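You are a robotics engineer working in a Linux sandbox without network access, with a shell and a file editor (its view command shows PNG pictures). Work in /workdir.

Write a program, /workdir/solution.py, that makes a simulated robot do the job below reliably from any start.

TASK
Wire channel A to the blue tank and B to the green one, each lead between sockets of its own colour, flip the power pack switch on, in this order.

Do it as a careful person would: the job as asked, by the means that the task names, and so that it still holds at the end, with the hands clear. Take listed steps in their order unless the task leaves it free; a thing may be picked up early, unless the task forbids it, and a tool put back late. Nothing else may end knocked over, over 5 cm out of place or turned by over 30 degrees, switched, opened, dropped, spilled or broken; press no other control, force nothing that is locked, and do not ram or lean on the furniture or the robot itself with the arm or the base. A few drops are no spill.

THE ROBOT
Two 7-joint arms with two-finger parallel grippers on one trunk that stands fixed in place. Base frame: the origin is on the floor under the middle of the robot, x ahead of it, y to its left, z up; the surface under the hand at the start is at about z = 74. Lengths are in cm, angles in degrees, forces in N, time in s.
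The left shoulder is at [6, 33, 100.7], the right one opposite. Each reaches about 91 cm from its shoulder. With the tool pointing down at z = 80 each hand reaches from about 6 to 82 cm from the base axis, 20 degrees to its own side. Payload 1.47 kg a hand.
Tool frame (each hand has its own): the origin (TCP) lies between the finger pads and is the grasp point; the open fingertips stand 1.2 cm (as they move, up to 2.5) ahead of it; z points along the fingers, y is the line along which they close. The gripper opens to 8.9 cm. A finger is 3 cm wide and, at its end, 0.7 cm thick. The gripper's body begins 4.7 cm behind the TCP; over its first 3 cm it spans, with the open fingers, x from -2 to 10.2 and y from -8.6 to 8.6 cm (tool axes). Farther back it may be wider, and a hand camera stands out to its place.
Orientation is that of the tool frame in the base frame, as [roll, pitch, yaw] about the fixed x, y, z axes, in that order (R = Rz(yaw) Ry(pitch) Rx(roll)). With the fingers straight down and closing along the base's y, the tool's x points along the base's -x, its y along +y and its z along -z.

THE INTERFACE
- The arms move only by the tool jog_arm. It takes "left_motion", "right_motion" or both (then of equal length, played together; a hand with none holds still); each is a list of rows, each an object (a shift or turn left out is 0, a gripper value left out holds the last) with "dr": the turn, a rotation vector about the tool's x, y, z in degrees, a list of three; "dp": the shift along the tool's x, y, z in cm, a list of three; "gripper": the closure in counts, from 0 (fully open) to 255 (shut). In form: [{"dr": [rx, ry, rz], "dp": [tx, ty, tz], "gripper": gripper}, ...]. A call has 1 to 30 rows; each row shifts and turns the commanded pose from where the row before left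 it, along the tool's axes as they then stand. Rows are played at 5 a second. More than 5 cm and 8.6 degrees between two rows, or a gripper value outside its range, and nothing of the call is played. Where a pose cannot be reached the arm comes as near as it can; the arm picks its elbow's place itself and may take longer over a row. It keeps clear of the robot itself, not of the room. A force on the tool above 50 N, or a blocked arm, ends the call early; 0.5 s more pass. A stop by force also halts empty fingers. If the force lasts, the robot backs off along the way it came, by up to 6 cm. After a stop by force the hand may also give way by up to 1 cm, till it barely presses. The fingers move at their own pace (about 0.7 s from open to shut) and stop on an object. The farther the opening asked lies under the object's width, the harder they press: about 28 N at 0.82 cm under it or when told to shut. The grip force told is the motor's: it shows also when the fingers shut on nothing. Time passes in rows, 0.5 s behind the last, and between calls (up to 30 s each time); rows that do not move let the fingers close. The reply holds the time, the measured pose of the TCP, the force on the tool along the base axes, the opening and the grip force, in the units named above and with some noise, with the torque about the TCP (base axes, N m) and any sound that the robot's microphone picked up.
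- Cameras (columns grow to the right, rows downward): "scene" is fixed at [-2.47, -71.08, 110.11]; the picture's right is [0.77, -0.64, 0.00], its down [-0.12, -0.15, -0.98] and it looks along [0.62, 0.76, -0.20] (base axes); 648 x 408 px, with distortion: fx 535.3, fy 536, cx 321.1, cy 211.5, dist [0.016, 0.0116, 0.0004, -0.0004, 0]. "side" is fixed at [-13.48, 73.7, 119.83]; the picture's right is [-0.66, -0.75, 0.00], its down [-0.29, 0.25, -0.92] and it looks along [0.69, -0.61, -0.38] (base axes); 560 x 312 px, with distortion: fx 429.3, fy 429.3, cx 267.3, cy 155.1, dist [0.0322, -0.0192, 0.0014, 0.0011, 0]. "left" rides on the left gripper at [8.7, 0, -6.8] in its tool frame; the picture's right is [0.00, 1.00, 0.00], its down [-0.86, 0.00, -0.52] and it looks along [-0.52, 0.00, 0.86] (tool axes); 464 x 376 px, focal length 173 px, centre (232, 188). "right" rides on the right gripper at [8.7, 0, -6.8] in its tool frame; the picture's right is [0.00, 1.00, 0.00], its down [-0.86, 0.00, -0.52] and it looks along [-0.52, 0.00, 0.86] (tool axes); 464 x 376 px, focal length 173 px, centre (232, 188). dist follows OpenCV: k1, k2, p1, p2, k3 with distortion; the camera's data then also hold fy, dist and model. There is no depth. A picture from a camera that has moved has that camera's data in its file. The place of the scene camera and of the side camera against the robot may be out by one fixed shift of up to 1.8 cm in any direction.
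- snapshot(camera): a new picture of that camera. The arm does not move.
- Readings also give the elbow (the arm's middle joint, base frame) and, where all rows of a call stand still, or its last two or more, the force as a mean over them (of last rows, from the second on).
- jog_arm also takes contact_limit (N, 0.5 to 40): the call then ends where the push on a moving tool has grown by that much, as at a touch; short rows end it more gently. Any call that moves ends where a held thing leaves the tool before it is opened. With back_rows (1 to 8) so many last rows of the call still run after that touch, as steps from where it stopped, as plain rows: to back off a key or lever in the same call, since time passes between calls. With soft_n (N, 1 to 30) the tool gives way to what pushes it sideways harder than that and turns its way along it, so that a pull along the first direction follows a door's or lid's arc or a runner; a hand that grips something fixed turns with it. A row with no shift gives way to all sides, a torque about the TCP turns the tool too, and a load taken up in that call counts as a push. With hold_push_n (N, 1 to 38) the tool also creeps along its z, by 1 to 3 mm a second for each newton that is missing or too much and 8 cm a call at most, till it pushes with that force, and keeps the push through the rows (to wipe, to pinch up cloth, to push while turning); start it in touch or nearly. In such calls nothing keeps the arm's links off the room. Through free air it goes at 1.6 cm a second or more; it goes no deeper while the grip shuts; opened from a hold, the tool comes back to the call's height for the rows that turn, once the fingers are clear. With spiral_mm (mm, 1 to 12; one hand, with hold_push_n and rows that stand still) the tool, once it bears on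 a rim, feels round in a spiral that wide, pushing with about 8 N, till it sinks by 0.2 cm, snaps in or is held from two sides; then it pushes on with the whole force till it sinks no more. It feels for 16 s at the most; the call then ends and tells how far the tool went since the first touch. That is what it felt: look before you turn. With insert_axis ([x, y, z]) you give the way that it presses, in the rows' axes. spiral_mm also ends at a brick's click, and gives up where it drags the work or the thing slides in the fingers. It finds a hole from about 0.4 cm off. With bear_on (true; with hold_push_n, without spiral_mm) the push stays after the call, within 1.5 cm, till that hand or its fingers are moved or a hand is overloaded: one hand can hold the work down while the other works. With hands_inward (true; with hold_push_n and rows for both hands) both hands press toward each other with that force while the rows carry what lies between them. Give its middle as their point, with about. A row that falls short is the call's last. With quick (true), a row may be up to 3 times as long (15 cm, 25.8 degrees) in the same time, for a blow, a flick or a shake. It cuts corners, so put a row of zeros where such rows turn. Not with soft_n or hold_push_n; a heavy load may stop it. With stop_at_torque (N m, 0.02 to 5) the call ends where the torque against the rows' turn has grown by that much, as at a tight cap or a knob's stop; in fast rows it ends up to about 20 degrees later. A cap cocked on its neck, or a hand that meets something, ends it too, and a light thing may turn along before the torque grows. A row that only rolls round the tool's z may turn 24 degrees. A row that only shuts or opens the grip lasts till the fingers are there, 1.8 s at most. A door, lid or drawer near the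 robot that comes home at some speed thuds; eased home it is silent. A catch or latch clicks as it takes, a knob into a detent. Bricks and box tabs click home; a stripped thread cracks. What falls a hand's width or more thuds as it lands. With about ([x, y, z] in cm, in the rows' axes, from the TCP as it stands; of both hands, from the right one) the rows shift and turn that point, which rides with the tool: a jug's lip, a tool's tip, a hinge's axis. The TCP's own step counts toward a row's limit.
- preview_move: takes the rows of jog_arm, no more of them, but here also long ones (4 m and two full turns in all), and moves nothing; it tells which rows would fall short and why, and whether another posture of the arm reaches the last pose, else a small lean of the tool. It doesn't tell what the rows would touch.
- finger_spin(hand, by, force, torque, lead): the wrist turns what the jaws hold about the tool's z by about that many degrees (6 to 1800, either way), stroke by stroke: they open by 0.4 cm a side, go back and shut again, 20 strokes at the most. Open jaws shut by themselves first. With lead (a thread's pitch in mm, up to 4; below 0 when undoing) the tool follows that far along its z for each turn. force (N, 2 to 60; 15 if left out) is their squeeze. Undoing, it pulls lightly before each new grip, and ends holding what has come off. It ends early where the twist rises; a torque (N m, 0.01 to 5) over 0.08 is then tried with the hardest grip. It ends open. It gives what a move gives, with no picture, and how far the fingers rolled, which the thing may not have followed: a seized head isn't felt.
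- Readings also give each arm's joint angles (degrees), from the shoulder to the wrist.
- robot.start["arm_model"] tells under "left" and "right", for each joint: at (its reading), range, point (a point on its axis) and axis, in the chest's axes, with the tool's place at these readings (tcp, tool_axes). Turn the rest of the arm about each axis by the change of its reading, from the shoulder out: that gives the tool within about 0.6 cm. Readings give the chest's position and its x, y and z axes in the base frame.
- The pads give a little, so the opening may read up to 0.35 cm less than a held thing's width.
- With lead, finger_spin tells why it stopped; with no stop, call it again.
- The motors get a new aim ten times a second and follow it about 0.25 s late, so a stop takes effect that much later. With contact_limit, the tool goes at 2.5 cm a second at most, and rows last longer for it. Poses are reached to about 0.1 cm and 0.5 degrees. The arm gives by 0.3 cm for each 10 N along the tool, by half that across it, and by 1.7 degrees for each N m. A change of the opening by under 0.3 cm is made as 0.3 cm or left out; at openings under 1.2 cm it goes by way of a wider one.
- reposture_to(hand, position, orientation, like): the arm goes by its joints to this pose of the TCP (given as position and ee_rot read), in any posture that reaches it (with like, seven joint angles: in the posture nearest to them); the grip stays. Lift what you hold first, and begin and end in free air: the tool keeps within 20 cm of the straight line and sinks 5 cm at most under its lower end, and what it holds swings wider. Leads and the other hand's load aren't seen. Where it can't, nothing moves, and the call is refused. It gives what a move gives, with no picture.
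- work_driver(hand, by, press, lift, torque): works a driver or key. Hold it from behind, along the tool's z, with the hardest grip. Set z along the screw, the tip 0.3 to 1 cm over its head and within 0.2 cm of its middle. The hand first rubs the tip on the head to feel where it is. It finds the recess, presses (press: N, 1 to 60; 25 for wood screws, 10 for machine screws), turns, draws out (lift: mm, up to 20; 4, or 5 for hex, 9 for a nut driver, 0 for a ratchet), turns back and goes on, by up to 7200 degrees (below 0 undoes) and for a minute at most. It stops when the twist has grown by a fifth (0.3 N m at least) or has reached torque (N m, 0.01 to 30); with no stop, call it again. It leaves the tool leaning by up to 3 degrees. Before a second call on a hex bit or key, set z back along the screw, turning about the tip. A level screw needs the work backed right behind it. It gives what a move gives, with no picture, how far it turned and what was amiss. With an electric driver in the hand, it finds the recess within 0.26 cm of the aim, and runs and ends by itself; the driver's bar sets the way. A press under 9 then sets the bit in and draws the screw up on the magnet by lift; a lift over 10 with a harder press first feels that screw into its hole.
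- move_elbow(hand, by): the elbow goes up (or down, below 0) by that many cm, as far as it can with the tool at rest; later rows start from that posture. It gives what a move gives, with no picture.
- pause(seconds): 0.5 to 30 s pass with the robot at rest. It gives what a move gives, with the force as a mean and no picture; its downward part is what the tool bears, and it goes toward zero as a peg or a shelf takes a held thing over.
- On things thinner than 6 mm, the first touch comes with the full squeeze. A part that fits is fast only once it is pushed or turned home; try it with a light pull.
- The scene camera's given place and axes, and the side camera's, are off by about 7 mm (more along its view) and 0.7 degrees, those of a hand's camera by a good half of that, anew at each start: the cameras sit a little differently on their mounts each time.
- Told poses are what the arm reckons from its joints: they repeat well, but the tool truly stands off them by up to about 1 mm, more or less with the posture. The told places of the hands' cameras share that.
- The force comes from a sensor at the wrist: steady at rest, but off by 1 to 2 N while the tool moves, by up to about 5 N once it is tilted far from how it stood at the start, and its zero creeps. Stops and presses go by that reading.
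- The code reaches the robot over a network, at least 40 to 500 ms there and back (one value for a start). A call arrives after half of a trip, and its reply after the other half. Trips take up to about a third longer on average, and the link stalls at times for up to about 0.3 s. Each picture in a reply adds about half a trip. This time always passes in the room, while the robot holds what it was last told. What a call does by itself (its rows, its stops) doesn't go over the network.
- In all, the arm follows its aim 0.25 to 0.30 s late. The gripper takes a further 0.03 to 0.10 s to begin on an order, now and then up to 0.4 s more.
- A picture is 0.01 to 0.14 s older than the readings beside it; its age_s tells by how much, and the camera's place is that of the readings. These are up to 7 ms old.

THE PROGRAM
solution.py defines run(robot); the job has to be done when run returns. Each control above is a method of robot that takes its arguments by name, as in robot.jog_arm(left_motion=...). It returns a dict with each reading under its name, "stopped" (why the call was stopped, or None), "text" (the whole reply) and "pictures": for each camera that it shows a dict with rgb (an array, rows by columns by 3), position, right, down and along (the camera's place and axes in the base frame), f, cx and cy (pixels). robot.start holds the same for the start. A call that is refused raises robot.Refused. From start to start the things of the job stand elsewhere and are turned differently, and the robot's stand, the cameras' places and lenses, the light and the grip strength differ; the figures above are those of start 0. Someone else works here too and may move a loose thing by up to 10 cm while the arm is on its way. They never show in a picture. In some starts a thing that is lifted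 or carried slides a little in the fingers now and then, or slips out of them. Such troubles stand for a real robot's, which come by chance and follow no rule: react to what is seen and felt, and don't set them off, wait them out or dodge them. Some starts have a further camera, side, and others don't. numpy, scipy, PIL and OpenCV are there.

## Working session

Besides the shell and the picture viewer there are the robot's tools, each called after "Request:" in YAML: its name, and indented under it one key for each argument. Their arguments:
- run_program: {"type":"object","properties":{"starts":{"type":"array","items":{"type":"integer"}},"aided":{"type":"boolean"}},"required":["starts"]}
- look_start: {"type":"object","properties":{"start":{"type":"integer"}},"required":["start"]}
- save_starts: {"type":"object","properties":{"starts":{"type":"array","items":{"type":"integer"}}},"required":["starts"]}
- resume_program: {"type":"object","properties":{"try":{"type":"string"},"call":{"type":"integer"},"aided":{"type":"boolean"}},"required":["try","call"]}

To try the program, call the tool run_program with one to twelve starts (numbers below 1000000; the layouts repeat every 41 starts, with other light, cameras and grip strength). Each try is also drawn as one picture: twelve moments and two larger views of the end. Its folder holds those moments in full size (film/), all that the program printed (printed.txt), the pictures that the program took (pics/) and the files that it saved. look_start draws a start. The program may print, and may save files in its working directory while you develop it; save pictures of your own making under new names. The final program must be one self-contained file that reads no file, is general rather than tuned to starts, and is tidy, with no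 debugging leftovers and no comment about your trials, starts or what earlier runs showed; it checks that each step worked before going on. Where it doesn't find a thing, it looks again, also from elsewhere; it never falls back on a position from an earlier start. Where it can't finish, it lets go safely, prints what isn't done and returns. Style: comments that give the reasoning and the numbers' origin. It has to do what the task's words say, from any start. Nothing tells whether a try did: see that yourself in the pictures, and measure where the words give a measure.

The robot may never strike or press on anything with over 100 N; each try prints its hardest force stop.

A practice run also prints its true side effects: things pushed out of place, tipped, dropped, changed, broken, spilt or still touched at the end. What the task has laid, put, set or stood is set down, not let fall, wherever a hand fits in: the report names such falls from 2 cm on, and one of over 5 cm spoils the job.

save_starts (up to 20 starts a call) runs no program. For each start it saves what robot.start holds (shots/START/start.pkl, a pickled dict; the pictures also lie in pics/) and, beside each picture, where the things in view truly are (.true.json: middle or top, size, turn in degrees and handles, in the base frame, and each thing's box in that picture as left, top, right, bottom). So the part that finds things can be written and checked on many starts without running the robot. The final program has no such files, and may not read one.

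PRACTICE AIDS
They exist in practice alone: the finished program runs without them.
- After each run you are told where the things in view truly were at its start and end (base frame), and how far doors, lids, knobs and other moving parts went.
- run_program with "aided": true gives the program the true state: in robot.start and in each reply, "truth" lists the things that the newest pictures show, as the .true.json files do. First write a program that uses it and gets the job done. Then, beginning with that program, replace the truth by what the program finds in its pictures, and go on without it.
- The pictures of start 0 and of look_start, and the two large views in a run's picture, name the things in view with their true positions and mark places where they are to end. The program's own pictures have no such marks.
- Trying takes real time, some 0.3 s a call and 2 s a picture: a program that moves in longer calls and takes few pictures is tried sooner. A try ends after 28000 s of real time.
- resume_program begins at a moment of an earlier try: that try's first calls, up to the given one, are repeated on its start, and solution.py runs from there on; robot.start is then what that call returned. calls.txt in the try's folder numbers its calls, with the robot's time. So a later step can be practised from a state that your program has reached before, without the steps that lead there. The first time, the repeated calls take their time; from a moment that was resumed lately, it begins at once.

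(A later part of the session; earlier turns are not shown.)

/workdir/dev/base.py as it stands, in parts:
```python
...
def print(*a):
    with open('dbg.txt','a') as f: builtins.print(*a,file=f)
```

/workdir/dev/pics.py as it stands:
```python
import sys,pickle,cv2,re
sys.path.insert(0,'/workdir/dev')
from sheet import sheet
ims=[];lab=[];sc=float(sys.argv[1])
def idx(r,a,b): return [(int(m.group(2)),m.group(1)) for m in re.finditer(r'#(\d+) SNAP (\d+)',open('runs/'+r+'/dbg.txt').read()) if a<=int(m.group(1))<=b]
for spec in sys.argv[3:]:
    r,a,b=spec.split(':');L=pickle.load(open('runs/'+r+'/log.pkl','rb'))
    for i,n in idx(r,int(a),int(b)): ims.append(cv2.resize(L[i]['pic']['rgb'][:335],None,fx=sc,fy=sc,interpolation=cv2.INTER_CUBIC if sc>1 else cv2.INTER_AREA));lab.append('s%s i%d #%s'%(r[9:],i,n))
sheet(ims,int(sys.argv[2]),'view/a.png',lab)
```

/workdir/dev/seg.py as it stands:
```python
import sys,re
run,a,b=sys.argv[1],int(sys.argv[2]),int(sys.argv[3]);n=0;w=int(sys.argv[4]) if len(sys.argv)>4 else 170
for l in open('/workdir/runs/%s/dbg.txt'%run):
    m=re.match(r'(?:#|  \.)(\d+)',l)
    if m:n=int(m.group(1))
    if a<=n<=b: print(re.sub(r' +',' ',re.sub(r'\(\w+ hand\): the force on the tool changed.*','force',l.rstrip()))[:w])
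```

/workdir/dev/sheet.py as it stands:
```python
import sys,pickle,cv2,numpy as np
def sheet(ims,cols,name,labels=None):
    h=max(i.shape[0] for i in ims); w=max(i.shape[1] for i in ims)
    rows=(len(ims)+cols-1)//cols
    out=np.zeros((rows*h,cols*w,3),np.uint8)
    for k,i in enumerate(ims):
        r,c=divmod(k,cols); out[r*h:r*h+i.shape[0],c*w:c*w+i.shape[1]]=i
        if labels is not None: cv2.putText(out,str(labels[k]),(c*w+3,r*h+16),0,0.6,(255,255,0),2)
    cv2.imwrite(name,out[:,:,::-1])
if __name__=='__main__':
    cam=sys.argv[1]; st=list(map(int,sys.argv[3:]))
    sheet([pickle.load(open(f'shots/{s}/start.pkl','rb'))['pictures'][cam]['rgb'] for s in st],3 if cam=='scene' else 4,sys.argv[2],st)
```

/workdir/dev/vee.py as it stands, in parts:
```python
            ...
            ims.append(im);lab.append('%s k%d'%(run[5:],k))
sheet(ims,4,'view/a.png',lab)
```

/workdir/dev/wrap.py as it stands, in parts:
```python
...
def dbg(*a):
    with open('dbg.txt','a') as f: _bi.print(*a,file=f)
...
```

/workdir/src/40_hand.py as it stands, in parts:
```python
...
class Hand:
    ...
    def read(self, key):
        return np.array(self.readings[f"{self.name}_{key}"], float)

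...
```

```bash
cd /workdir && python dev/sum.py 023
```

```text
023_start0 t 559/1057 
 #11  BLUE RED: T s0.08 [p2 r5 t9.0 d1.57 F20,1,9 M-6,-10 ok] 
 #42  BLUE BLACK: t(l10,t0,z74.5) set_down#53 T s-0.06 [p8 r5 t9.4 d1.56 F21,-1,11 M3,0 ok] 
 #92  T set_down#103 T set_down#119 A RED: T s0.16 [p5 r5 t9.3 d1.60 F22,4,9 M-3,-6 ok] 
 #157  A BLACK: <#166 take stopped in row 3 (left> <#167 take/nudge/nudge stopped in row 3 (left> take- <#181 take/nudge/nudge stopped in row 3 (left> t(l0,t0,z74.5) set_down#181 <#182 set_down/carry stopped in row 3 (left> <#183 set_down stopped in row 2 (left> t(l0,t-0,z74.4) set_down#196 <#198 set_down/carry stopped in row 4 (left> <#202 take/rise stopped in row 3 (left> t(l0,t10,z74.7) set_down#214 <#215 set_down/carry stopped in row 5 (left> <#229 take/grip stopped in row 1 (left> T s-0.70 set_down#232 T s1.20 <#251 aim stopped in row 2 (left> set_down#251 <#252 set_down/carry stopped in row 2 (left> <#253 set_down stopped in row 1 (left> take- take- take- take-
   Stopped: the black plug would not go home at A. Not done: wiring channel A to the blue tank, wiring channel B to the green tank, switching the power pack on
023_start1 t 538/801 
 #11  BLUE BLACK: t(l0,t-0,z74.4) set_down#21 T s0.40 set_down#41 T s-0.08 [p7 r4 t10.2 d1.59 F24,1,10 M4,2 ok] 
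 #85  BLUE RED: T s0.14 [p7 r4 t10.0 d1.55 F22,4,10 M-3,-6 ok] 
 #118  A BLACK: t(l-0,t-0,z74.4) set_down#129 T s-0.14 [p4 r5 t8.9 d1.57 F23,4,9 M-8,-6 ok] 
 #169  A RED: T s0.04 [p5 r5 t9.1 d1.58 F18,5,7 M5,-7 ok] 
 #209  GREEN RED: T s0.04 [p5 r5 t8.8 d1.59 F21,-3,10 M0,-2 ok] 
 #242  GREEN BLACK: T s0.00 [p5 r5 t9.0 d1.63 F20,-5,8 M1,5 ok] 
 #276  T set_down#287 B BLACK:
   Stopped: a black plug was not found again. Not done: wiring channel B to the green tank, switching the power pack on
023_start3 t 528/843 
 #11  BLUE RED: t(l-0,t-0,z74.2) set_down#21 T s0.10 [p5 r5 t8.9 d1.69 F22,1,10 M5,-4 ok] 
 #61  T set_down#72 BLUE BLACK: T s-0.02 [p2 r5 t9.2 d1.68 F21,-1,10 M-0,-6 ok] 
 #110  A BLACK: T s-0.02 [p5 r5 t9.0 d1.68 F21,2,9 M-8,-3 ok] 
 #143  A RED: T s0.14 [p2 r5 t9.1 d1.69 F24,3,8 M1,-11 ok] 
 #182  GREEN BLACK: T s0.20 [p4 r4 t10.4 d1.70 F18,-0,8 M-4,-3 ok] 
 #213  T set_down#224 GREEN RED: T s0.06 [p3 r5 t9.1 d1.67 F20,1,8 M-13,-6 ok] 
 #262  B RED: T s0.10 [p3 r8 t6.2 d1.64 F17,-3,6 M3,-6 ok] 
 #298  B BLACK: T s0.14 [p5 r5 t8.5 d1.65 F18,-3,8 M3,-1 ok] 5.41 -0.72 84.24 -7.9   0.   25.3 ] F [-1.4 -1.6  4.9] click
   Done: switching the power pack on
023_start8 t 400/609 
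 #15  BLUE RED: T s0.20 [p6 r4 t9.7 d1.71 F22,2,10 M3,6 ok] 
 #47  T set_down#58 BLUE BLACK: T s0.00 [p6 r4 t10.0 d1.68 F24,-0,10 M2,-1 ok] 
 #96  A BLACK: T s-0.06 [p3 r5 t9.2 d1.63 F23,6,9 M-10,-11 ok] 
 #131  A RED: T s0.12 [p2 r5 t9.3 d1.65 F23,6,8 M-14,-6 ok] 
 #170  GREEN RED: T s0.08 [p6 r3 t10.6 d1.53 F24,-6,11 M-3,9 ok] 
 #201  GREEN BLACK: T s0.12 [p6 r6 t7.9 d1.27 F16,-2,6 M-4,4] [p6 r7 t6.8 d1.75 F20,-2,10 M9,-3 ok] 
 #245 
   Stopped: a black plug was not found again. Not done: wiring channel B to the green tank, switching the power pack on
```

```bash
cd /workdir && python dev/pics.py 0.8 5 023_start0:92:211 023_start1:276:304 023_start8:202:250 && grep -h find_edge runs/023_start{1,8}/dbg.txt; python dev/seg.py 023_start1 276 304 210 | grep -E 'free_spot|observe \[|>> take'; python dev/seg.py 023_start8 201 250 260 | grep -E 'plan_route|plan_app|observe \[|>> take'
```

```text
== find_edge [[] 50.04] -> 27.00
== find_edge [[] 55.88] -> 36.50
>> take [<red [ 46.85 -16.61] 57>]
== observe [] -> [<red [ 47.04 -16.48] 54> <black [ 29.69 -12.65] 108>]
== observe [] -> [<red [ 46.96 -16.6 ] 54> <black [ 29.64 -12.63] 109>]
== free_spot [<red [ 46.96 -16.6 ] 54> [ 46.91 -16.56 74.6 ] 54.12 [[<black [ 29.64 -12.63] 109> <B black [56.28 -0.4 6.48]>] [<red [ 46.96 -16.6 ] 54> <B red [56.28 -0.4 6.48]>]]] -> [ 36.91 -11.56 74.6 ]
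== observe [<grip [ 46.79 -16.73 74.34 54.12 0.1 9.7 ] 3.0 True [0.24 0. 2.27]>] -> []
== free_spot [<red [ 46.96 -16.6 ] 54> [ 36.91 -11.56 74.6 ] 54.12 [[<black [ 29.64 -12.63] 109> <B black [56.28 -0.4 6.48]>] [<red [ 46.96 -16.6 ] 54> <B red [56.28 -0.4 6.48]>]]] -> [ 36.91 -11.56 74.6 ]
>> take [<black [ 29.64 -12.63] 109>]
== observe [] -> [<red [ 36.92 -11.18] 66>]
== observe [] -> [<red [ 36.92 -11.22] 66>]
== observe [] -> [<red [ 36.95 -11.2 ] 65>]
== observe [] -> [<red [ 36.9 -11.22] 65>]
== observe [] -> [<red [ 37.02 -11.15] 66>]
>> take [<black [ 45.01 -14.97] 97>]
== observe [] -> [<red [ 51.5 -14.07] 72> <black [ 44.86 -15.13] 97> <black [ 39.98 -15.82] 96>]
== observe [] -> [<red [ 51.55 -14.02] 71> <black [ 44.96 -15.14] 99> <black [ 40.04 -15.73] 98>]
== plan_approach [<grip [ 45.08 -15.43 74.37 98.3 0. 9.9 ] 3.0 True [ 0.34 -0. 2.32]> <green black [ 67.29 -21.13 -36.65]>] -> [[-7.3 -7.5 0.5] 30]
== plan_route [<grip [ 45.08 -15.43 74.37 98.3 0. 9.9 ] 3.0 True [ 0.34 -0. 2.32]> [ 45.08 -15.43 74.37 98.3 0. 9.9 ] [ 57.79 -15.79 79.09 -36.65 30. 10. ]] -> [[ 45.08 -15.43 79.3 98.3 0. 9.9 ] [ 57.79 -15.79 79.3 -36.65 30. 10. ] [ 57.79 -15.79 79.09 -36.65 
>> take [<black [ 40.04 -15.73] 98>]
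== observe [] -> [<red [ 51.63 -13.96] 87>]
```

View /workdir/view/a.png

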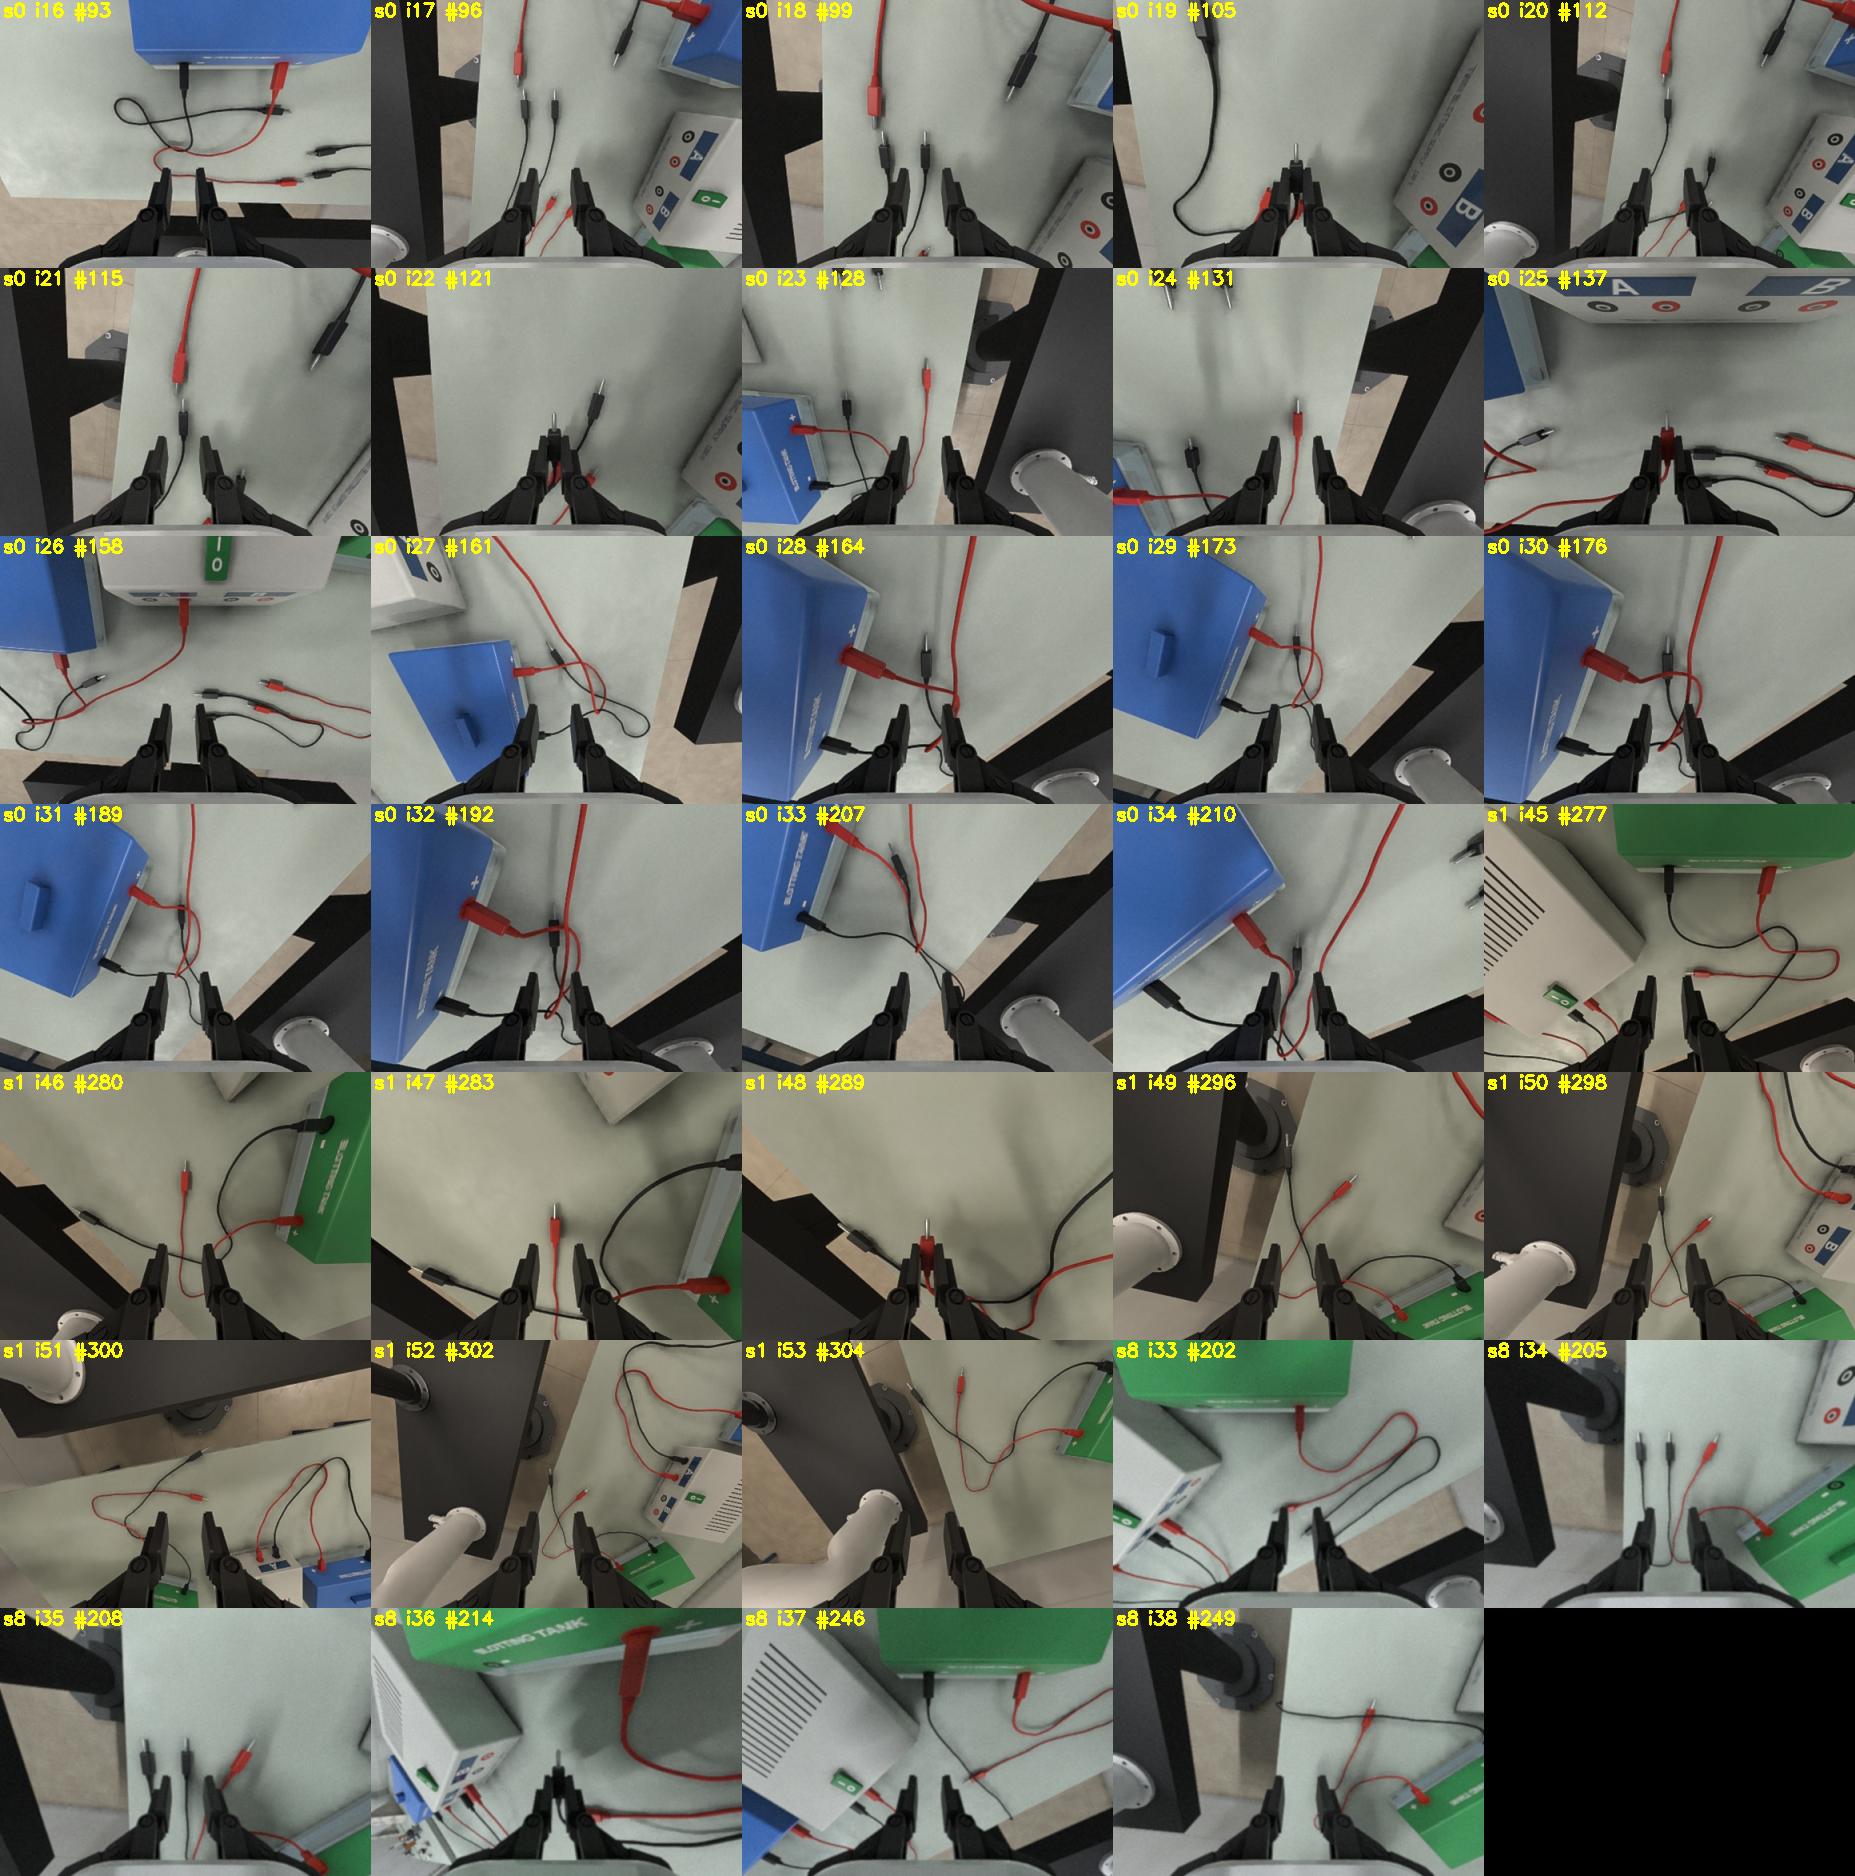

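```bash
cd /workdir && cat > dev/drag.py <<'E'
import re,glob,sys,numpy as np
def plugs(l): return [(c,np.array([float(x),float(y)]),float(a)) for c,x,y,a in re.findall(r'<(red|black) \[ *(\S+) +(\S+?) *\] (-?\d+)>',l)]
for run in sorted(sum((glob.glob('runs/'+a+'*') for a in sys.argv[1:]),[])):
    L=open(run+'/dbg.txt').read().split('\n');leads={};seen={};out=[]
    for i,l in enumerate(L):
        if l.startswith('== find_edge') and 'None' not in l: edge=float(l.split()[-1])
        if l.startswith('== pair_up'): P=plugs(l.split('->')[1]);leads[P[0][0]]=[P[:2],P[2:]]
        if l.startswith('>> fill'):
            p=plugs(l)[0];name=re.search(r'> <(\w+)',l).group(1);side=int(name in('B','green'));k=(p[0],side)
            if k in seen: continue
            seen[k]=1;ld=leads[p[0]][side];me,mate=sorted(ld,key=lambda q:np.linalg.norm(q[1]-p[1]))
            j=next((j for j in range(i+1,len(L)) if L[j].startswith('== is_seated')),None)
            if j is None: continue
            j=next((j for j in range(j,len(L)) if L[j].startswith('== plan_grip') and plugs(L[j])[0][0]==p[0] and abs((plugs(L[j])[0][2]-mate[2]+180)%360-180)<100),None)
            sg=1-2*side;pl=[float(x) for x in re.findall(r'\[([^\[\]]*)\]',l)[-1].split()]
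            q=plugs(L[j])[0] if j else None
            out.append('%s%s %s e%.0f t%.0f y%.0f: %s'%(name[0],p[0][0],'far' if me[1][0]>mate[1][0] else 'near',mate[1][0]-edge,pl[0]-mate[1][0],-mate[2]*sg,'dx%+.0f in%+.0f r%+.0f'%(q[1][0]-mate[1][0],(mate[1][1]-q[1][1])*sg,(q[2]-mate[2])*sg) if q else 'lost'))
    print(run[5:],' | '.join(out))
E
python dev/drag.py 016 017 022 023
```

```text
016_start10 bb near e17 t10 y97: dx+0 in-4 r+2 | br near e11 t17 y79: dx+5 in+4 r-14
016_start17 bb near e19 t9 y122: dx+0 in-0 r+1 | br near e12 t16 y80: dx+0 in+1 r-19 | gr near e23 t8 y65: dx-0 in-0 r+2 | gb near e12 t19 y117: dx-0 in-0 r+2
016_start4 bb near e18 t13 y114: dx+0 in-0 r+6 | br near e11 t20 y105: dx+1 in+3 r-24 | gr near e20 t16 y78: dx+3 in+3 r+7 | gb near e10 t26 y100: dx+1 in-2 r-13
016_start8 bb near e20 t9 y94: dx+0 in-0 r+2 | br near e9 t20 y115: dx+0 in-0 r+0 | gr near e20 t11 y106: dx+0 in+0 r+6
017_start0 bb near e27 t-1 y88: dx-1 in-3 r+6 | br near e10 t16 y63: dx+0 in+0 r-13 | gr near e22 t18 y79: dx+0 in-0 r-3 | gb near e13 t27 y109: dx-0 in-0 r+4
017_start1 bb near e23 t12 y115: dx+0 in-0 r+7 | br near e18 t17 y102: dx+1 in-3 r+7 | gr near e24 t10 y74: dx+0 in-0 r+2 | gb near e10 t24 y74: dx+1 in+0 r+48
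017_start10 bb near e17 t10 y97: dx+0 in-4 r+3 | br near e11 t17 y79: dx+5 in+4 r-15 | gr near e21 t15 y67: dx-0 in-0 r-3 | gb near e9 t27 y64: dx+2 in+2 r-19
017_start13 bb near e26 t5 y118: dx+0 in-0 r+3 | br near e9 t22 y122: dx-0 in-0 r+0 | gr near e27 t11 y85: dx+0 in-0 r+4 | gb near e12 t26 y79: dx-0 in+0 r-15
017_start2 bb near e17 t14 y53: dx-0 in-0 r-11 | br near e12 t19 y127: dx+9 in-3 r+87 | gr near e16 t18 y54: dx-0 in+0 r-10 | gb near e7 t27 y78: dx+4 in+1 r-68
017_start3 br near e20 t19 y89: dx+0 in+0 r-16 | bb near e17 t21 y120: dx+2 in-4 r+4 | gr near e21 t7 y72: dx-2 in-4 r+2
017_start6 bb near e20 t6 y129: dx-0 in+1 r-4 | br near e8 t17 y89: dx-0 in-0 r-1 | gr near e24 t10 y104: dx-0 in-6 r+25 | gb near e10 t27 y113: dx-0 in+0 r+1
017_start8 bb near e20 t9 y95: dx-0 in-0 r+3 | br near e9 t20 y116: dx+0 in-0 r+1 | gr near e20 t11 y106: dx+0 in+0 r+6
022_start0 bb far e22 t4 y87: dx-8 in-15 r+29 | br far e6 t20 y64: dx-1 in+2 r+20 | gr far e17 t23 y79: dx-0 in-0 r+5 | gb far e8 t32 y104: dx+0 in-0 r-1
022_start3 br far e15 t24 y90: dx-1 in+2 r+19 | bb far e13 t25 y120: dx+3 in-1 r-17 | gr far e17 t12 y71: dx-0 in-0 r-6 | gb far e4 t24 y93: dx-2 in+3 r-0
023_start0 br far e6 t20 y64: dx+0 in+3 r-19 | bb far e22 t4 y87: dx-3 in-10 r+28
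023_start1 bb far e18 t17 y118: dx+1 in-4 r+47 | br far e14 t22 y107: dx+1 in-1 r+9 | gr far e20 t15 y74: dx+0 in+0 r+20 | gb far e5 t29 y74: lost
023_start3 br far e15 t24 y90: dx-2 in+3 r+10 | bb far e13 t25 y120: dx+5 in-11 r+13 | gb far e4 t24 y92: dx-1 in+1 r+2 | gr far e17 t12 y72: dx-2 in-6 r+22
023_start8 br far e5 t24 y117: dx-0 in+0 r+2 | bb far e15 t13 y96: dx-3 in-19 r+37 | gr far e15 t16 y105: lost | gb far e3 t27 y97: lost
```

```bash
cd /workdir && sed -i 's/-.12)/-.15)/g; s#/.12#/.15#g; s/sheet(ims,4/sheet(ims,5/' dev/vee.py && python dev/vee.py 1256 017_start0 017_start1 017_start2 017_start3 017_start8 017_start10 017_start13 016_start4 017_start6
```

```text
(no output)
```

View /workdir/view/a.png

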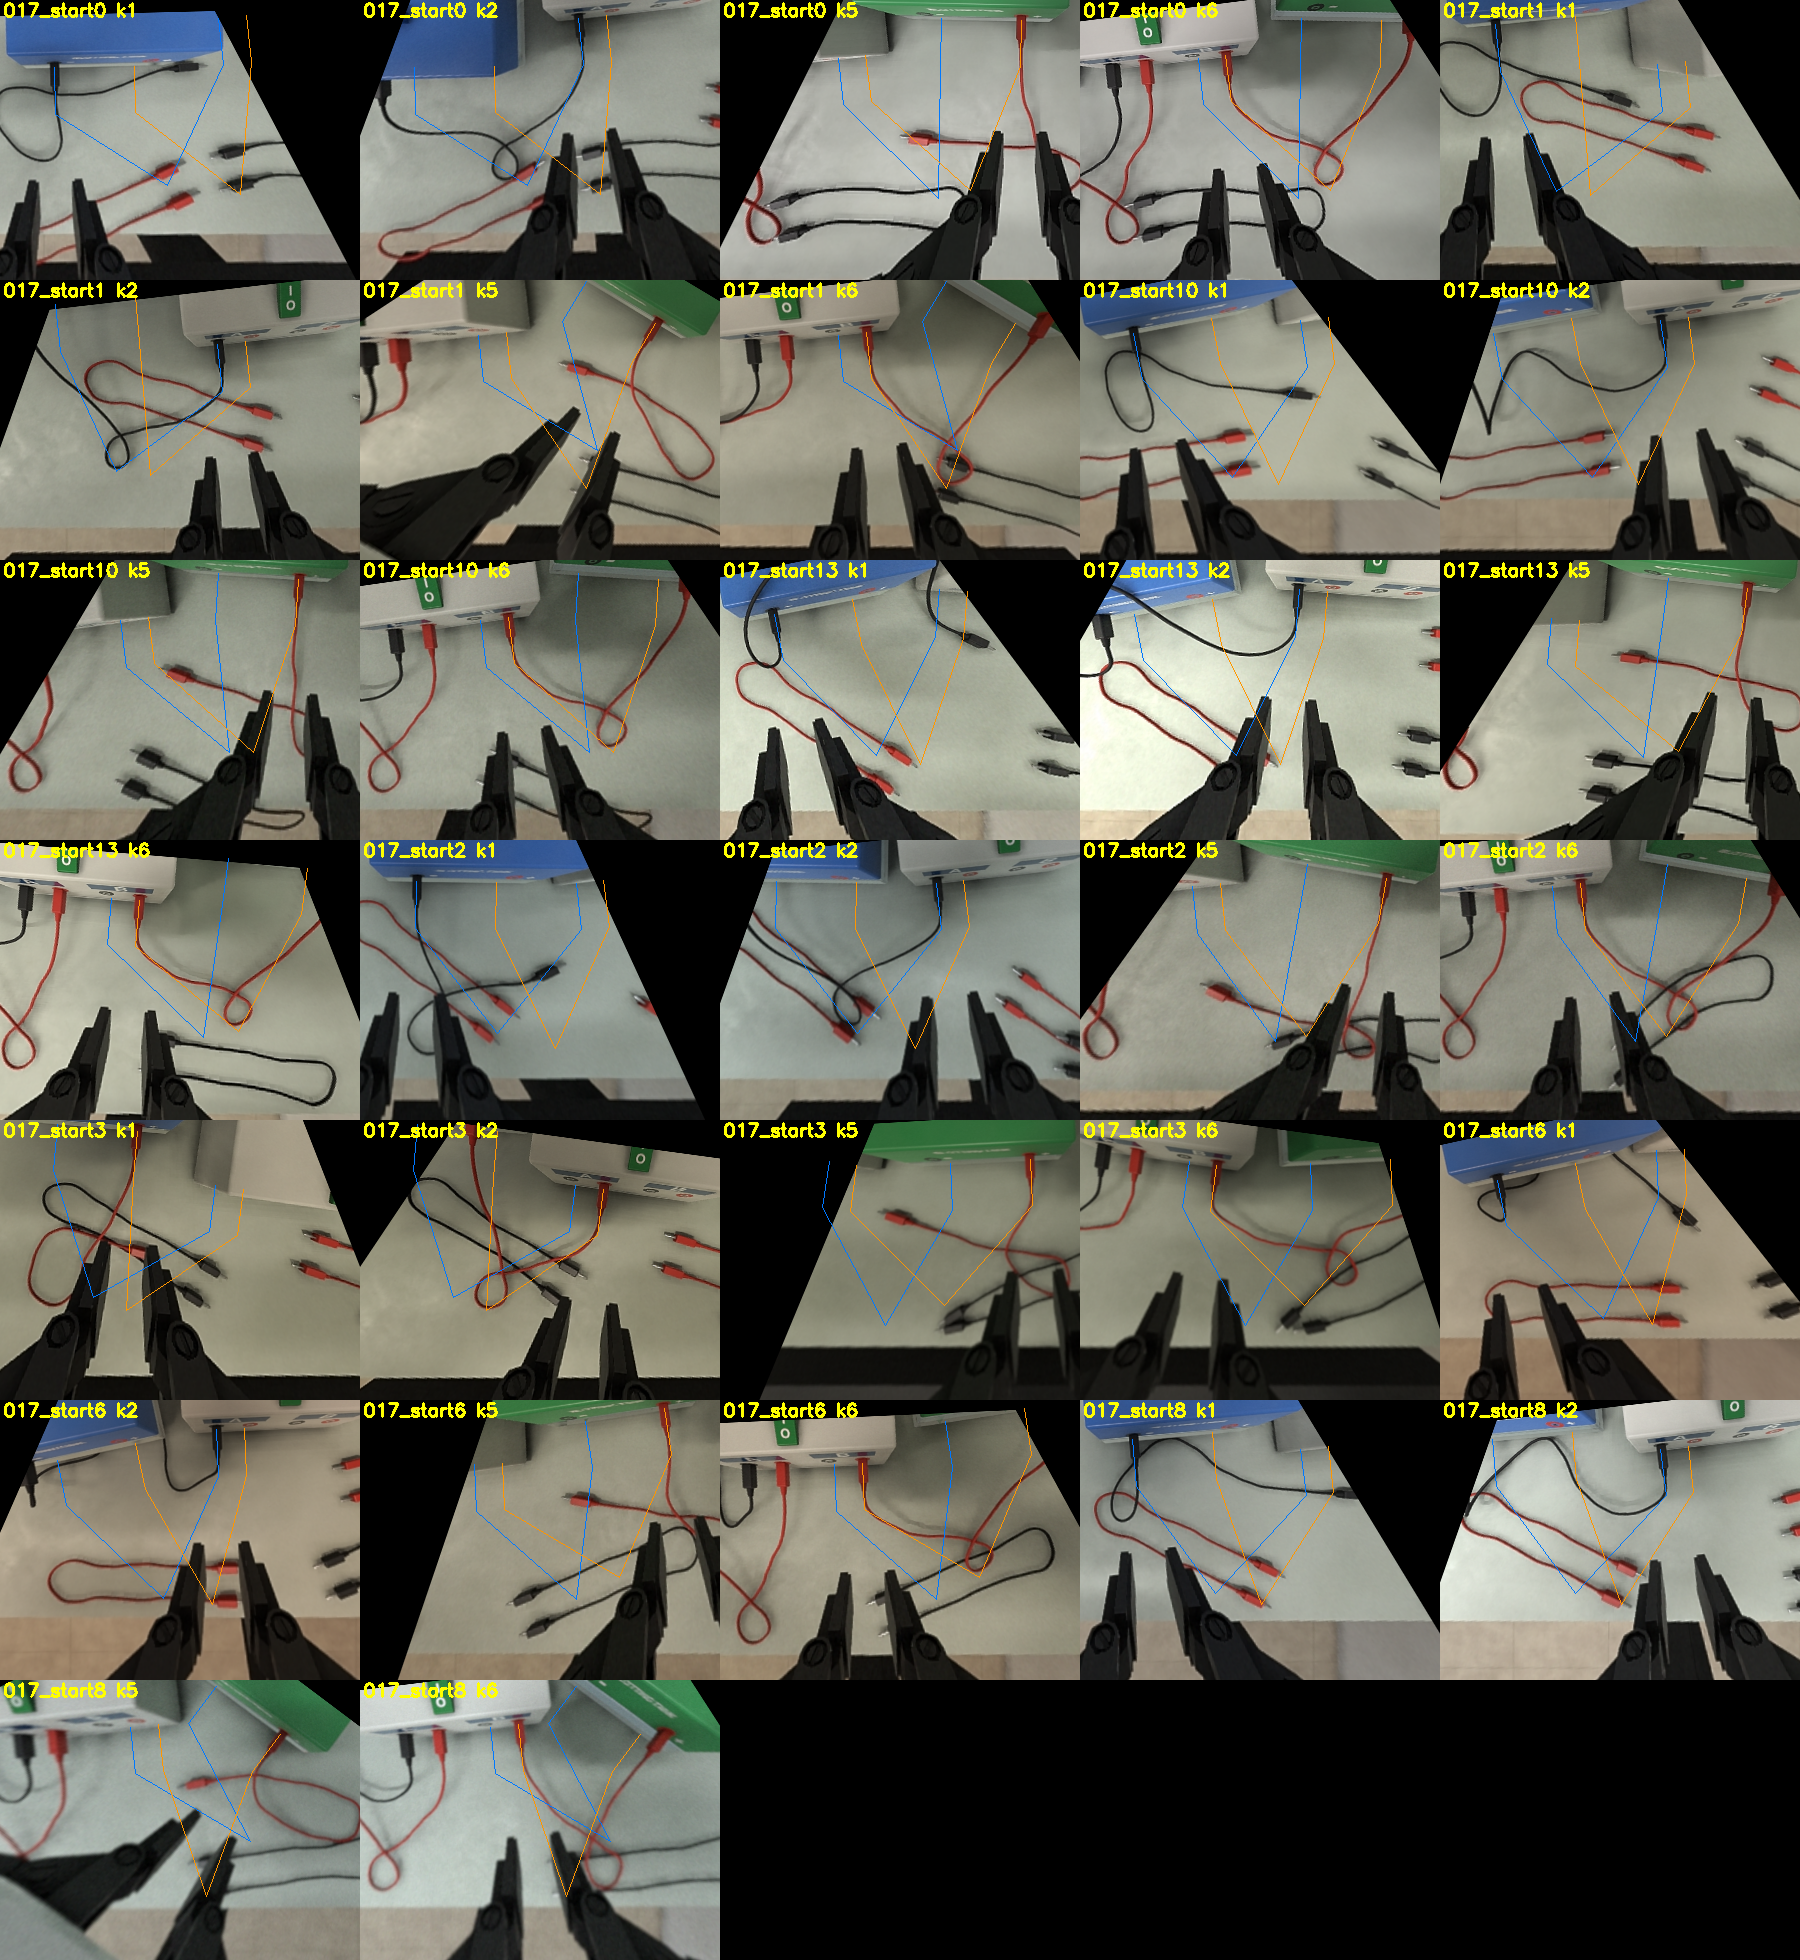

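```bash
cd /workdir && cat src/00_head.py src/10_geom.py
```

```text
"""Wire a twin power pack to two blotting tanks, then switch it on.

Each hand works on its own side. It takes a plug from above, with its camera over
the pin, looks at pin and socket in one picture and pushes the plug home by feel.
Everything is found with the hand cameras, which are calibrated first.

Lengths are in cm, angles in degrees, forces in N. The sizes of the things were
measured in calibrated pictures; those of the gripper are from its data and outline.
"""
from contextlib import suppress
from dataclasses import dataclass, field
from functools import cache
from itertools import permutations, product

import cv2
import numpy as np
from scipy.ndimage import map_coordinates
from scipy.optimize import least_squares, linear_sum_assignment, minimize
from scipy.signal import find_peaks
from scipy.spatial.distance import cdist
from scipy.spatial.transform import Rotation

UP = np.array([0.0, 0.0, 1.0])
TABLE = 74.0                    # height of the bench, from the robot's data

# A socket is a flat coloured ring round a hole, at one height on pack and tanks.
SOCKET_Z = TABLE + 4.8
RING_OUTER, RING_INNER, HOLE = 0.95, 0.47, 0.25     # radii
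PACK_SOCKETS = [("A", "black", 7.1), ("A", "red", 2.9), ("B", "black", -2.9), ("B", "red", -7.1)]
TANK_SOCKETS = [("black", 6.0), ("red", -6.0)]      # to the left of the front's middle
LID_BOTTOM = TABLE + 3.7        # a tank is coloured from here up
ROCKER_Z = TABLE + 9.7          # middle of the rocker's face
ROCKER_BACK = 2.3               # its pivot, behind the pack's front

# A plug is a square bar with a pin in front and a tapered boot behind.
BODY_LENGTH, BODY_WIDTH, PIN_LENGTH, BOOT_LENGTH = 3.0, 1.2, 1.7, 1.0
PLUG_Z = TABLE + BODY_WIDTH / 2
PIN_TIP = np.array([BODY_LENGTH / 2 + PIN_LENGTH, 0, 0])       # from the body's centre
# A lead runs straight for this far behind a plug's centre, then this far to its middle.
STRAIGHT, HALF_LEAD = 5.5, 22.0

TIP = 2.5           # nearly shut fingertips stand this far ahead of the TCP
FINGER_HALF = 1.5   # half a finger's width
WIDE = 8.9          # the full opening
TILT = 10.0         # lifts the camera over the cases, and costs little pad on the plug
HIGH = TABLE + 13.5     # fingertips at this height clear the tanks' handles by 3 cm
CARRY = SOCKET_Z + 0.5  # just over the cables that leave the sockets, so a slip falls little
STAND_OFF = 7.3     # with a held pin this far from a case, the camera sees the socket
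CLOSE = 0.8         # a pin this far from a case is sure not to touch it yet
GIVE = np.array([0.04, 0.02, 0.02])     # cm that a held pin yields to 1 N: along it, sideways, up
TUG = 5.0           # a pull on a lead that does not yet drag a tank


class Trouble(Exception):
    """A step did not work; the message says which."""


# ---------------------------------------------------------------- geometry

def ahead(yaw):
    """The level unit vector of a heading."""
    return np.array([np.cos(np.radians(yaw)), np.sin(np.radians(yaw)), 0.0])


def level_axes(yaw):
    """Rows: along the heading, to its left, up."""
    return np.array([ahead(yaw), ahead(yaw + 90), UP])


def wrap(angle, middle=0.0):
    """The same angle, within half a turn of middle."""
    return (angle - middle + 180) % 360 - 180 + middle


def box(xs, ys, zs):
    """All points with these coordinates: a box's corners, or a grid."""
    return np.array(list(product(xs, ys, zs)), float)


def hull_distance(corners, points):
    """Signed distance of 2D points from the convex hull of corners; below 0 inside."""
    hull = corners[cv2.convexHull(corners.astype(np.float32), returnPoints=False)[:, 0]]
    sides = np.roll(hull, -1, axis=0) - hull
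    normals = np.c_[sides[:, 1], -sides[:, 0]] / np.linalg.norm(sides, axis=1)[:, None]
    return (points @ normals.T - (hull * normals).sum(1)).max(-1)


def make_pose(tips, yaw, tilt=TILT, lean=0.0):
    """A hand's pose: the point between the shut fingertips and three angles.

    yaw is the heading of the camera's side, tilt swings the fingers toward that
    heading, and lean rolls the hand about it.
    """
    return np.r_[tips, yaw, lean, tilt]


def shifted(pose, shift):
    return pose + np.r_[shift, 0, 0, 0]


def raised(pose, height=HIGH):
    return shifted(pose, (height - pose[2]) * UP)


def sweep(poses, shift, turn):
    """Poses along straight lines through the given ones, at most a shift and a turn apart."""
    path = [poses[0]]
    for start, end in zip(poses, poses[1:]):
        change = end - start
        count = int(max(np.linalg.norm(change[:3]) / shift, np.linalg.norm(change[3:]) / turn)) + 1
        path += list(np.linspace(start, end, count + 1)[1:])
    return path


def tool_frame(pose):
    """The TCP and the tool's axes (columns) of a pose."""
    axes = Rotation.from_euler("ZXY", pose[3:] * [1, 1, -1], degrees=True).as_matrix()
    axes = axes * [1, -1, -1]
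    return pose[:3] - TIP * axes[:, 2], axes


def gripper_parts(opening):
    """Corner points of the gripper's convex parts, in the tool frame.

    Each finger rides on a parallelogram of 5.5 cm links, so its knuckle stands far
    out even when the jaws are nearly shut.
    """
    def joint(y, z):
        return box((-1.5, 1.5), (y - 0.8, y + 0.8), (z - 0.8, z + 0.8))

    pad = opening / 2
    swing = np.arcsin((pad - 0.9) / 5.5)
    tip = 5.5 * np.cos(swing) - 3.0
    inner, outer = joint(pad + 1.1, tip - 4.6), joint(pad + 2.6, tip - 6.1)
    knuckle = joint(3.5 + 5 * np.sin(swing + 0.33), 5 * np.cos(swing + 0.33) - 9.1)
    half = [box((-1.5, 1.5), (pad, pad + 0.8), (tip - 4.2, tip)),
            box((-0.9, 0.9), (pad, pad + 1.5), (tip - 4.2, tip - 1.3)),
            np.r_[inner, outer, joint(2.0, -7.6)],
            np.r_[outer, knuckle, joint(3.5, -9.1)]]
    body = np.r_[box((-2.2, 2.2), (-4.2, 4.2), (-4.5,)), box((-3.8, 3.8), (-5.3, 5.3), (-9.0,))]
    return half + [part * [1, -1, 1] for part in half] + [body]


@cache
def hand_points(opening):
    """Points all over the gripper, its camera and the box on its back, in the tool frame."""
    parts = gripper_parts(opening) + [box((7.2, 11.4), (-2.1, 2.1), (-9.9, -5.7)),
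                                      box((-7, 4), (-3, 3), (-18, -10))]
    mixes = np.linspace(0, 0.5, 4)[:, None, None, None]
    points = [(mixes * part + (1 - mixes) * part[:, None]).reshape(-1, 3) for part in parts]
    return np.unique((np.concatenate(points) * 4).round(), axis=0) / 4


# ---------------------------------------------------------------- the things

# A plug's convex parts in its own axes: body, boot with the cable's stiff end, pin.
PLUG_PARTS = [box((-1.5, 1.5), (-0.6, 0.6), (-0.6, 0.6)),
              np.r_[box((-1.5,), (-0.36, 0.36), (-0.2, 0.2)), box((-3.2,), (-0.15, 0.15), (-0.2, 0))],
              box((1.5, 3.2), (-0.2, 0.2), (-0.2, 0.2))]


@dataclass(eq=False)
class Case:
    """The pack or a tank. Its own axes: into its front, to the left, up."""
    name: str
    size: tuple                 # depth, width, height
    place: np.ndarray = None    # x and y of the middle of its front, heading into it
    sockets: list = field(default_factory=list)

    def to_base(self, points, place=None):
        """Points given in the case's axes (heights from the floor), in the base frame."""
        x, y, yaw = self.place if place is None else place
        return np.asarray(points) @ level_axes(yaw) + [x, y, 0]

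    def to_own(self, points):
        return (points - [*self.place[:2], 0]) @ level_axes(self.place[2]).T

    def corners(self, place=None, bottom=TABLE, margin=0.0):
        depth, width, height = self.size
        half = width / 2 + margin
        return self.to_base(
            box((-margin, depth + margin), (-half, half), (bottom, TABLE + height)), place)

    def distance(self, points):
        """Distance from the case, from what stands on its top and from its plugs."""
        depth, width, height = self.size
        top = TABLE + height
        knob = ROCKER_BACK if self.name == "pack" else depth / 2    # rocker or handle
        solids = [((0, -width / 2, TABLE), (depth, width / 2, top)),
                  ((knob - 1.6, -2.6, top), (knob + 1.6, 2.6, top + 1.2))]
        solids += [((-BODY_LENGTH - BOOT_LENGTH, s.left - 0.6, SOCKET_Z - 0.6),
                    (0, s.left + 0.6, SOCKET_Z + 0.6)) for s in self.sockets if s.plug]
        own = self.to_own(points)
        return np.min([np.linalg.norm(own - np.clip(own, low, high), axis=-1)
                       for low, high in solids], axis=0)


@dataclass(eq=False)
class Socket:
    case: Case
    name: str
    colour: str
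    left: float                 # from the middle of the front
    plug: object = None         # the plug that is home in it

    def mouth(self, place=None):
        return self.case.to_base([0, self.left, SOCKET_Z], place)

    def seated(self):
        """A plug as it stands when it is home in this socket."""
        centre = self.case.to_base([-BODY_LENGTH / 2, self.left, SOCKET_Z])
        return Plug(self.colour, centre, self.case.place[2])


@dataclass(eq=False)
class Plug:
    colour: str
    centre: np.ndarray          # of the body
    yaw: float                  # where the pin points
    score: float = 0.0          # how well it matched the picture, up to about 1
    missed: int = 0             # looks at its place since it was last seen there
    partner: object = None      # the plug at the lead's other end

    def to_base(self, points):
        return self.centre + np.asarray(points) @ level_axes(self.yaw)

    def distance(self, points):
        """Distance from the plug, taken as a round bar; below 0 inside."""
        own = (points - self.centre) @ level_axes(self.yaw).T
        return np.linalg.norm(own - np.clip(own, [-1.5, 0, 0], [2, 0, 0]), axis=-1) - BODY_WIDTH / 2


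@dataclass
class Grip:
    """How a plug sits in a hand."""
    plug: Plug
    pose: np.ndarray            # of the hand when it took the plug
    opening: float              # of the jaws before they shut
    square: bool                # a level plug in the usual grip: fit to be plugged in
    centre: np.ndarray = None   # of the plug, in the tool frame
    axes: np.ndarray = None     # of the plug (rows), in the tool frame

    def to_tool(self, points):
        return self.centre + np.asarray(points) @ self.axes

    def to_base(self, points, pose):
        tcp, axes = tool_frame(pose)
        return tcp + self.to_tool(points) @ axes.T

    def facing(self, socket, offset, lean):
        """The hand's pose that puts the pin's tip at an offset (in, left, up) from a socket."""
        yaw = socket.case.place[2]
        pose = make_pose(socket.mouth() + offset @ level_axes(yaw), yaw, lean=lean)
        return shifted(pose, pose[:3] - self.to_base(PIN_TIP, pose))


def lie(first, second):
    """Points along the lead between two plugs.

    It keeps the bend in its middle, so it lies as a V on the side that the boots point to.
    """
    a, b = (plug.to_base([-STRAIGHT, 0, 0]) for plug in (first, second))
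    across = np.cross(b - a, UP)
    span = np.linalg.norm(across)
    depth = np.copysign(np.sqrt(max(HALF_LEAD ** 2 - span ** 2 / 4, 0)),
                        across @ (a - first.centre + b - second.centre))
    corners = [first.centre, a, (a + b) / 2 + depth * across / span, b, second.centre]
    return np.linspace(corners[:-1], corners[1:], 16, axis=1).reshape(-1, 3)


def hooks(lead, tank):
    """Whether the loop of a doubled lead lies under or over a tank."""
    points = lie(*lead)
    return tank.distance((points + points[::-1]) / 2).min() < 1


def leeway(plug, spots, joints):
    """How far a plug at these spots stays from the leads that are plugged in before it."""
    seated, gaps = {}, np.full(len(spots), np.inf)
    for other, socket in joints:
        if other is plug:
            break
        seated[other] = socket.seated()
        if other is not plug.partner:
            points = lie(seated[other], seated.get(other.partner, other.partner))
            gaps = np.minimum(gaps, cdist(np.array(spots)[:, :2], points[:, :2]).min(1))
    return gaps
```

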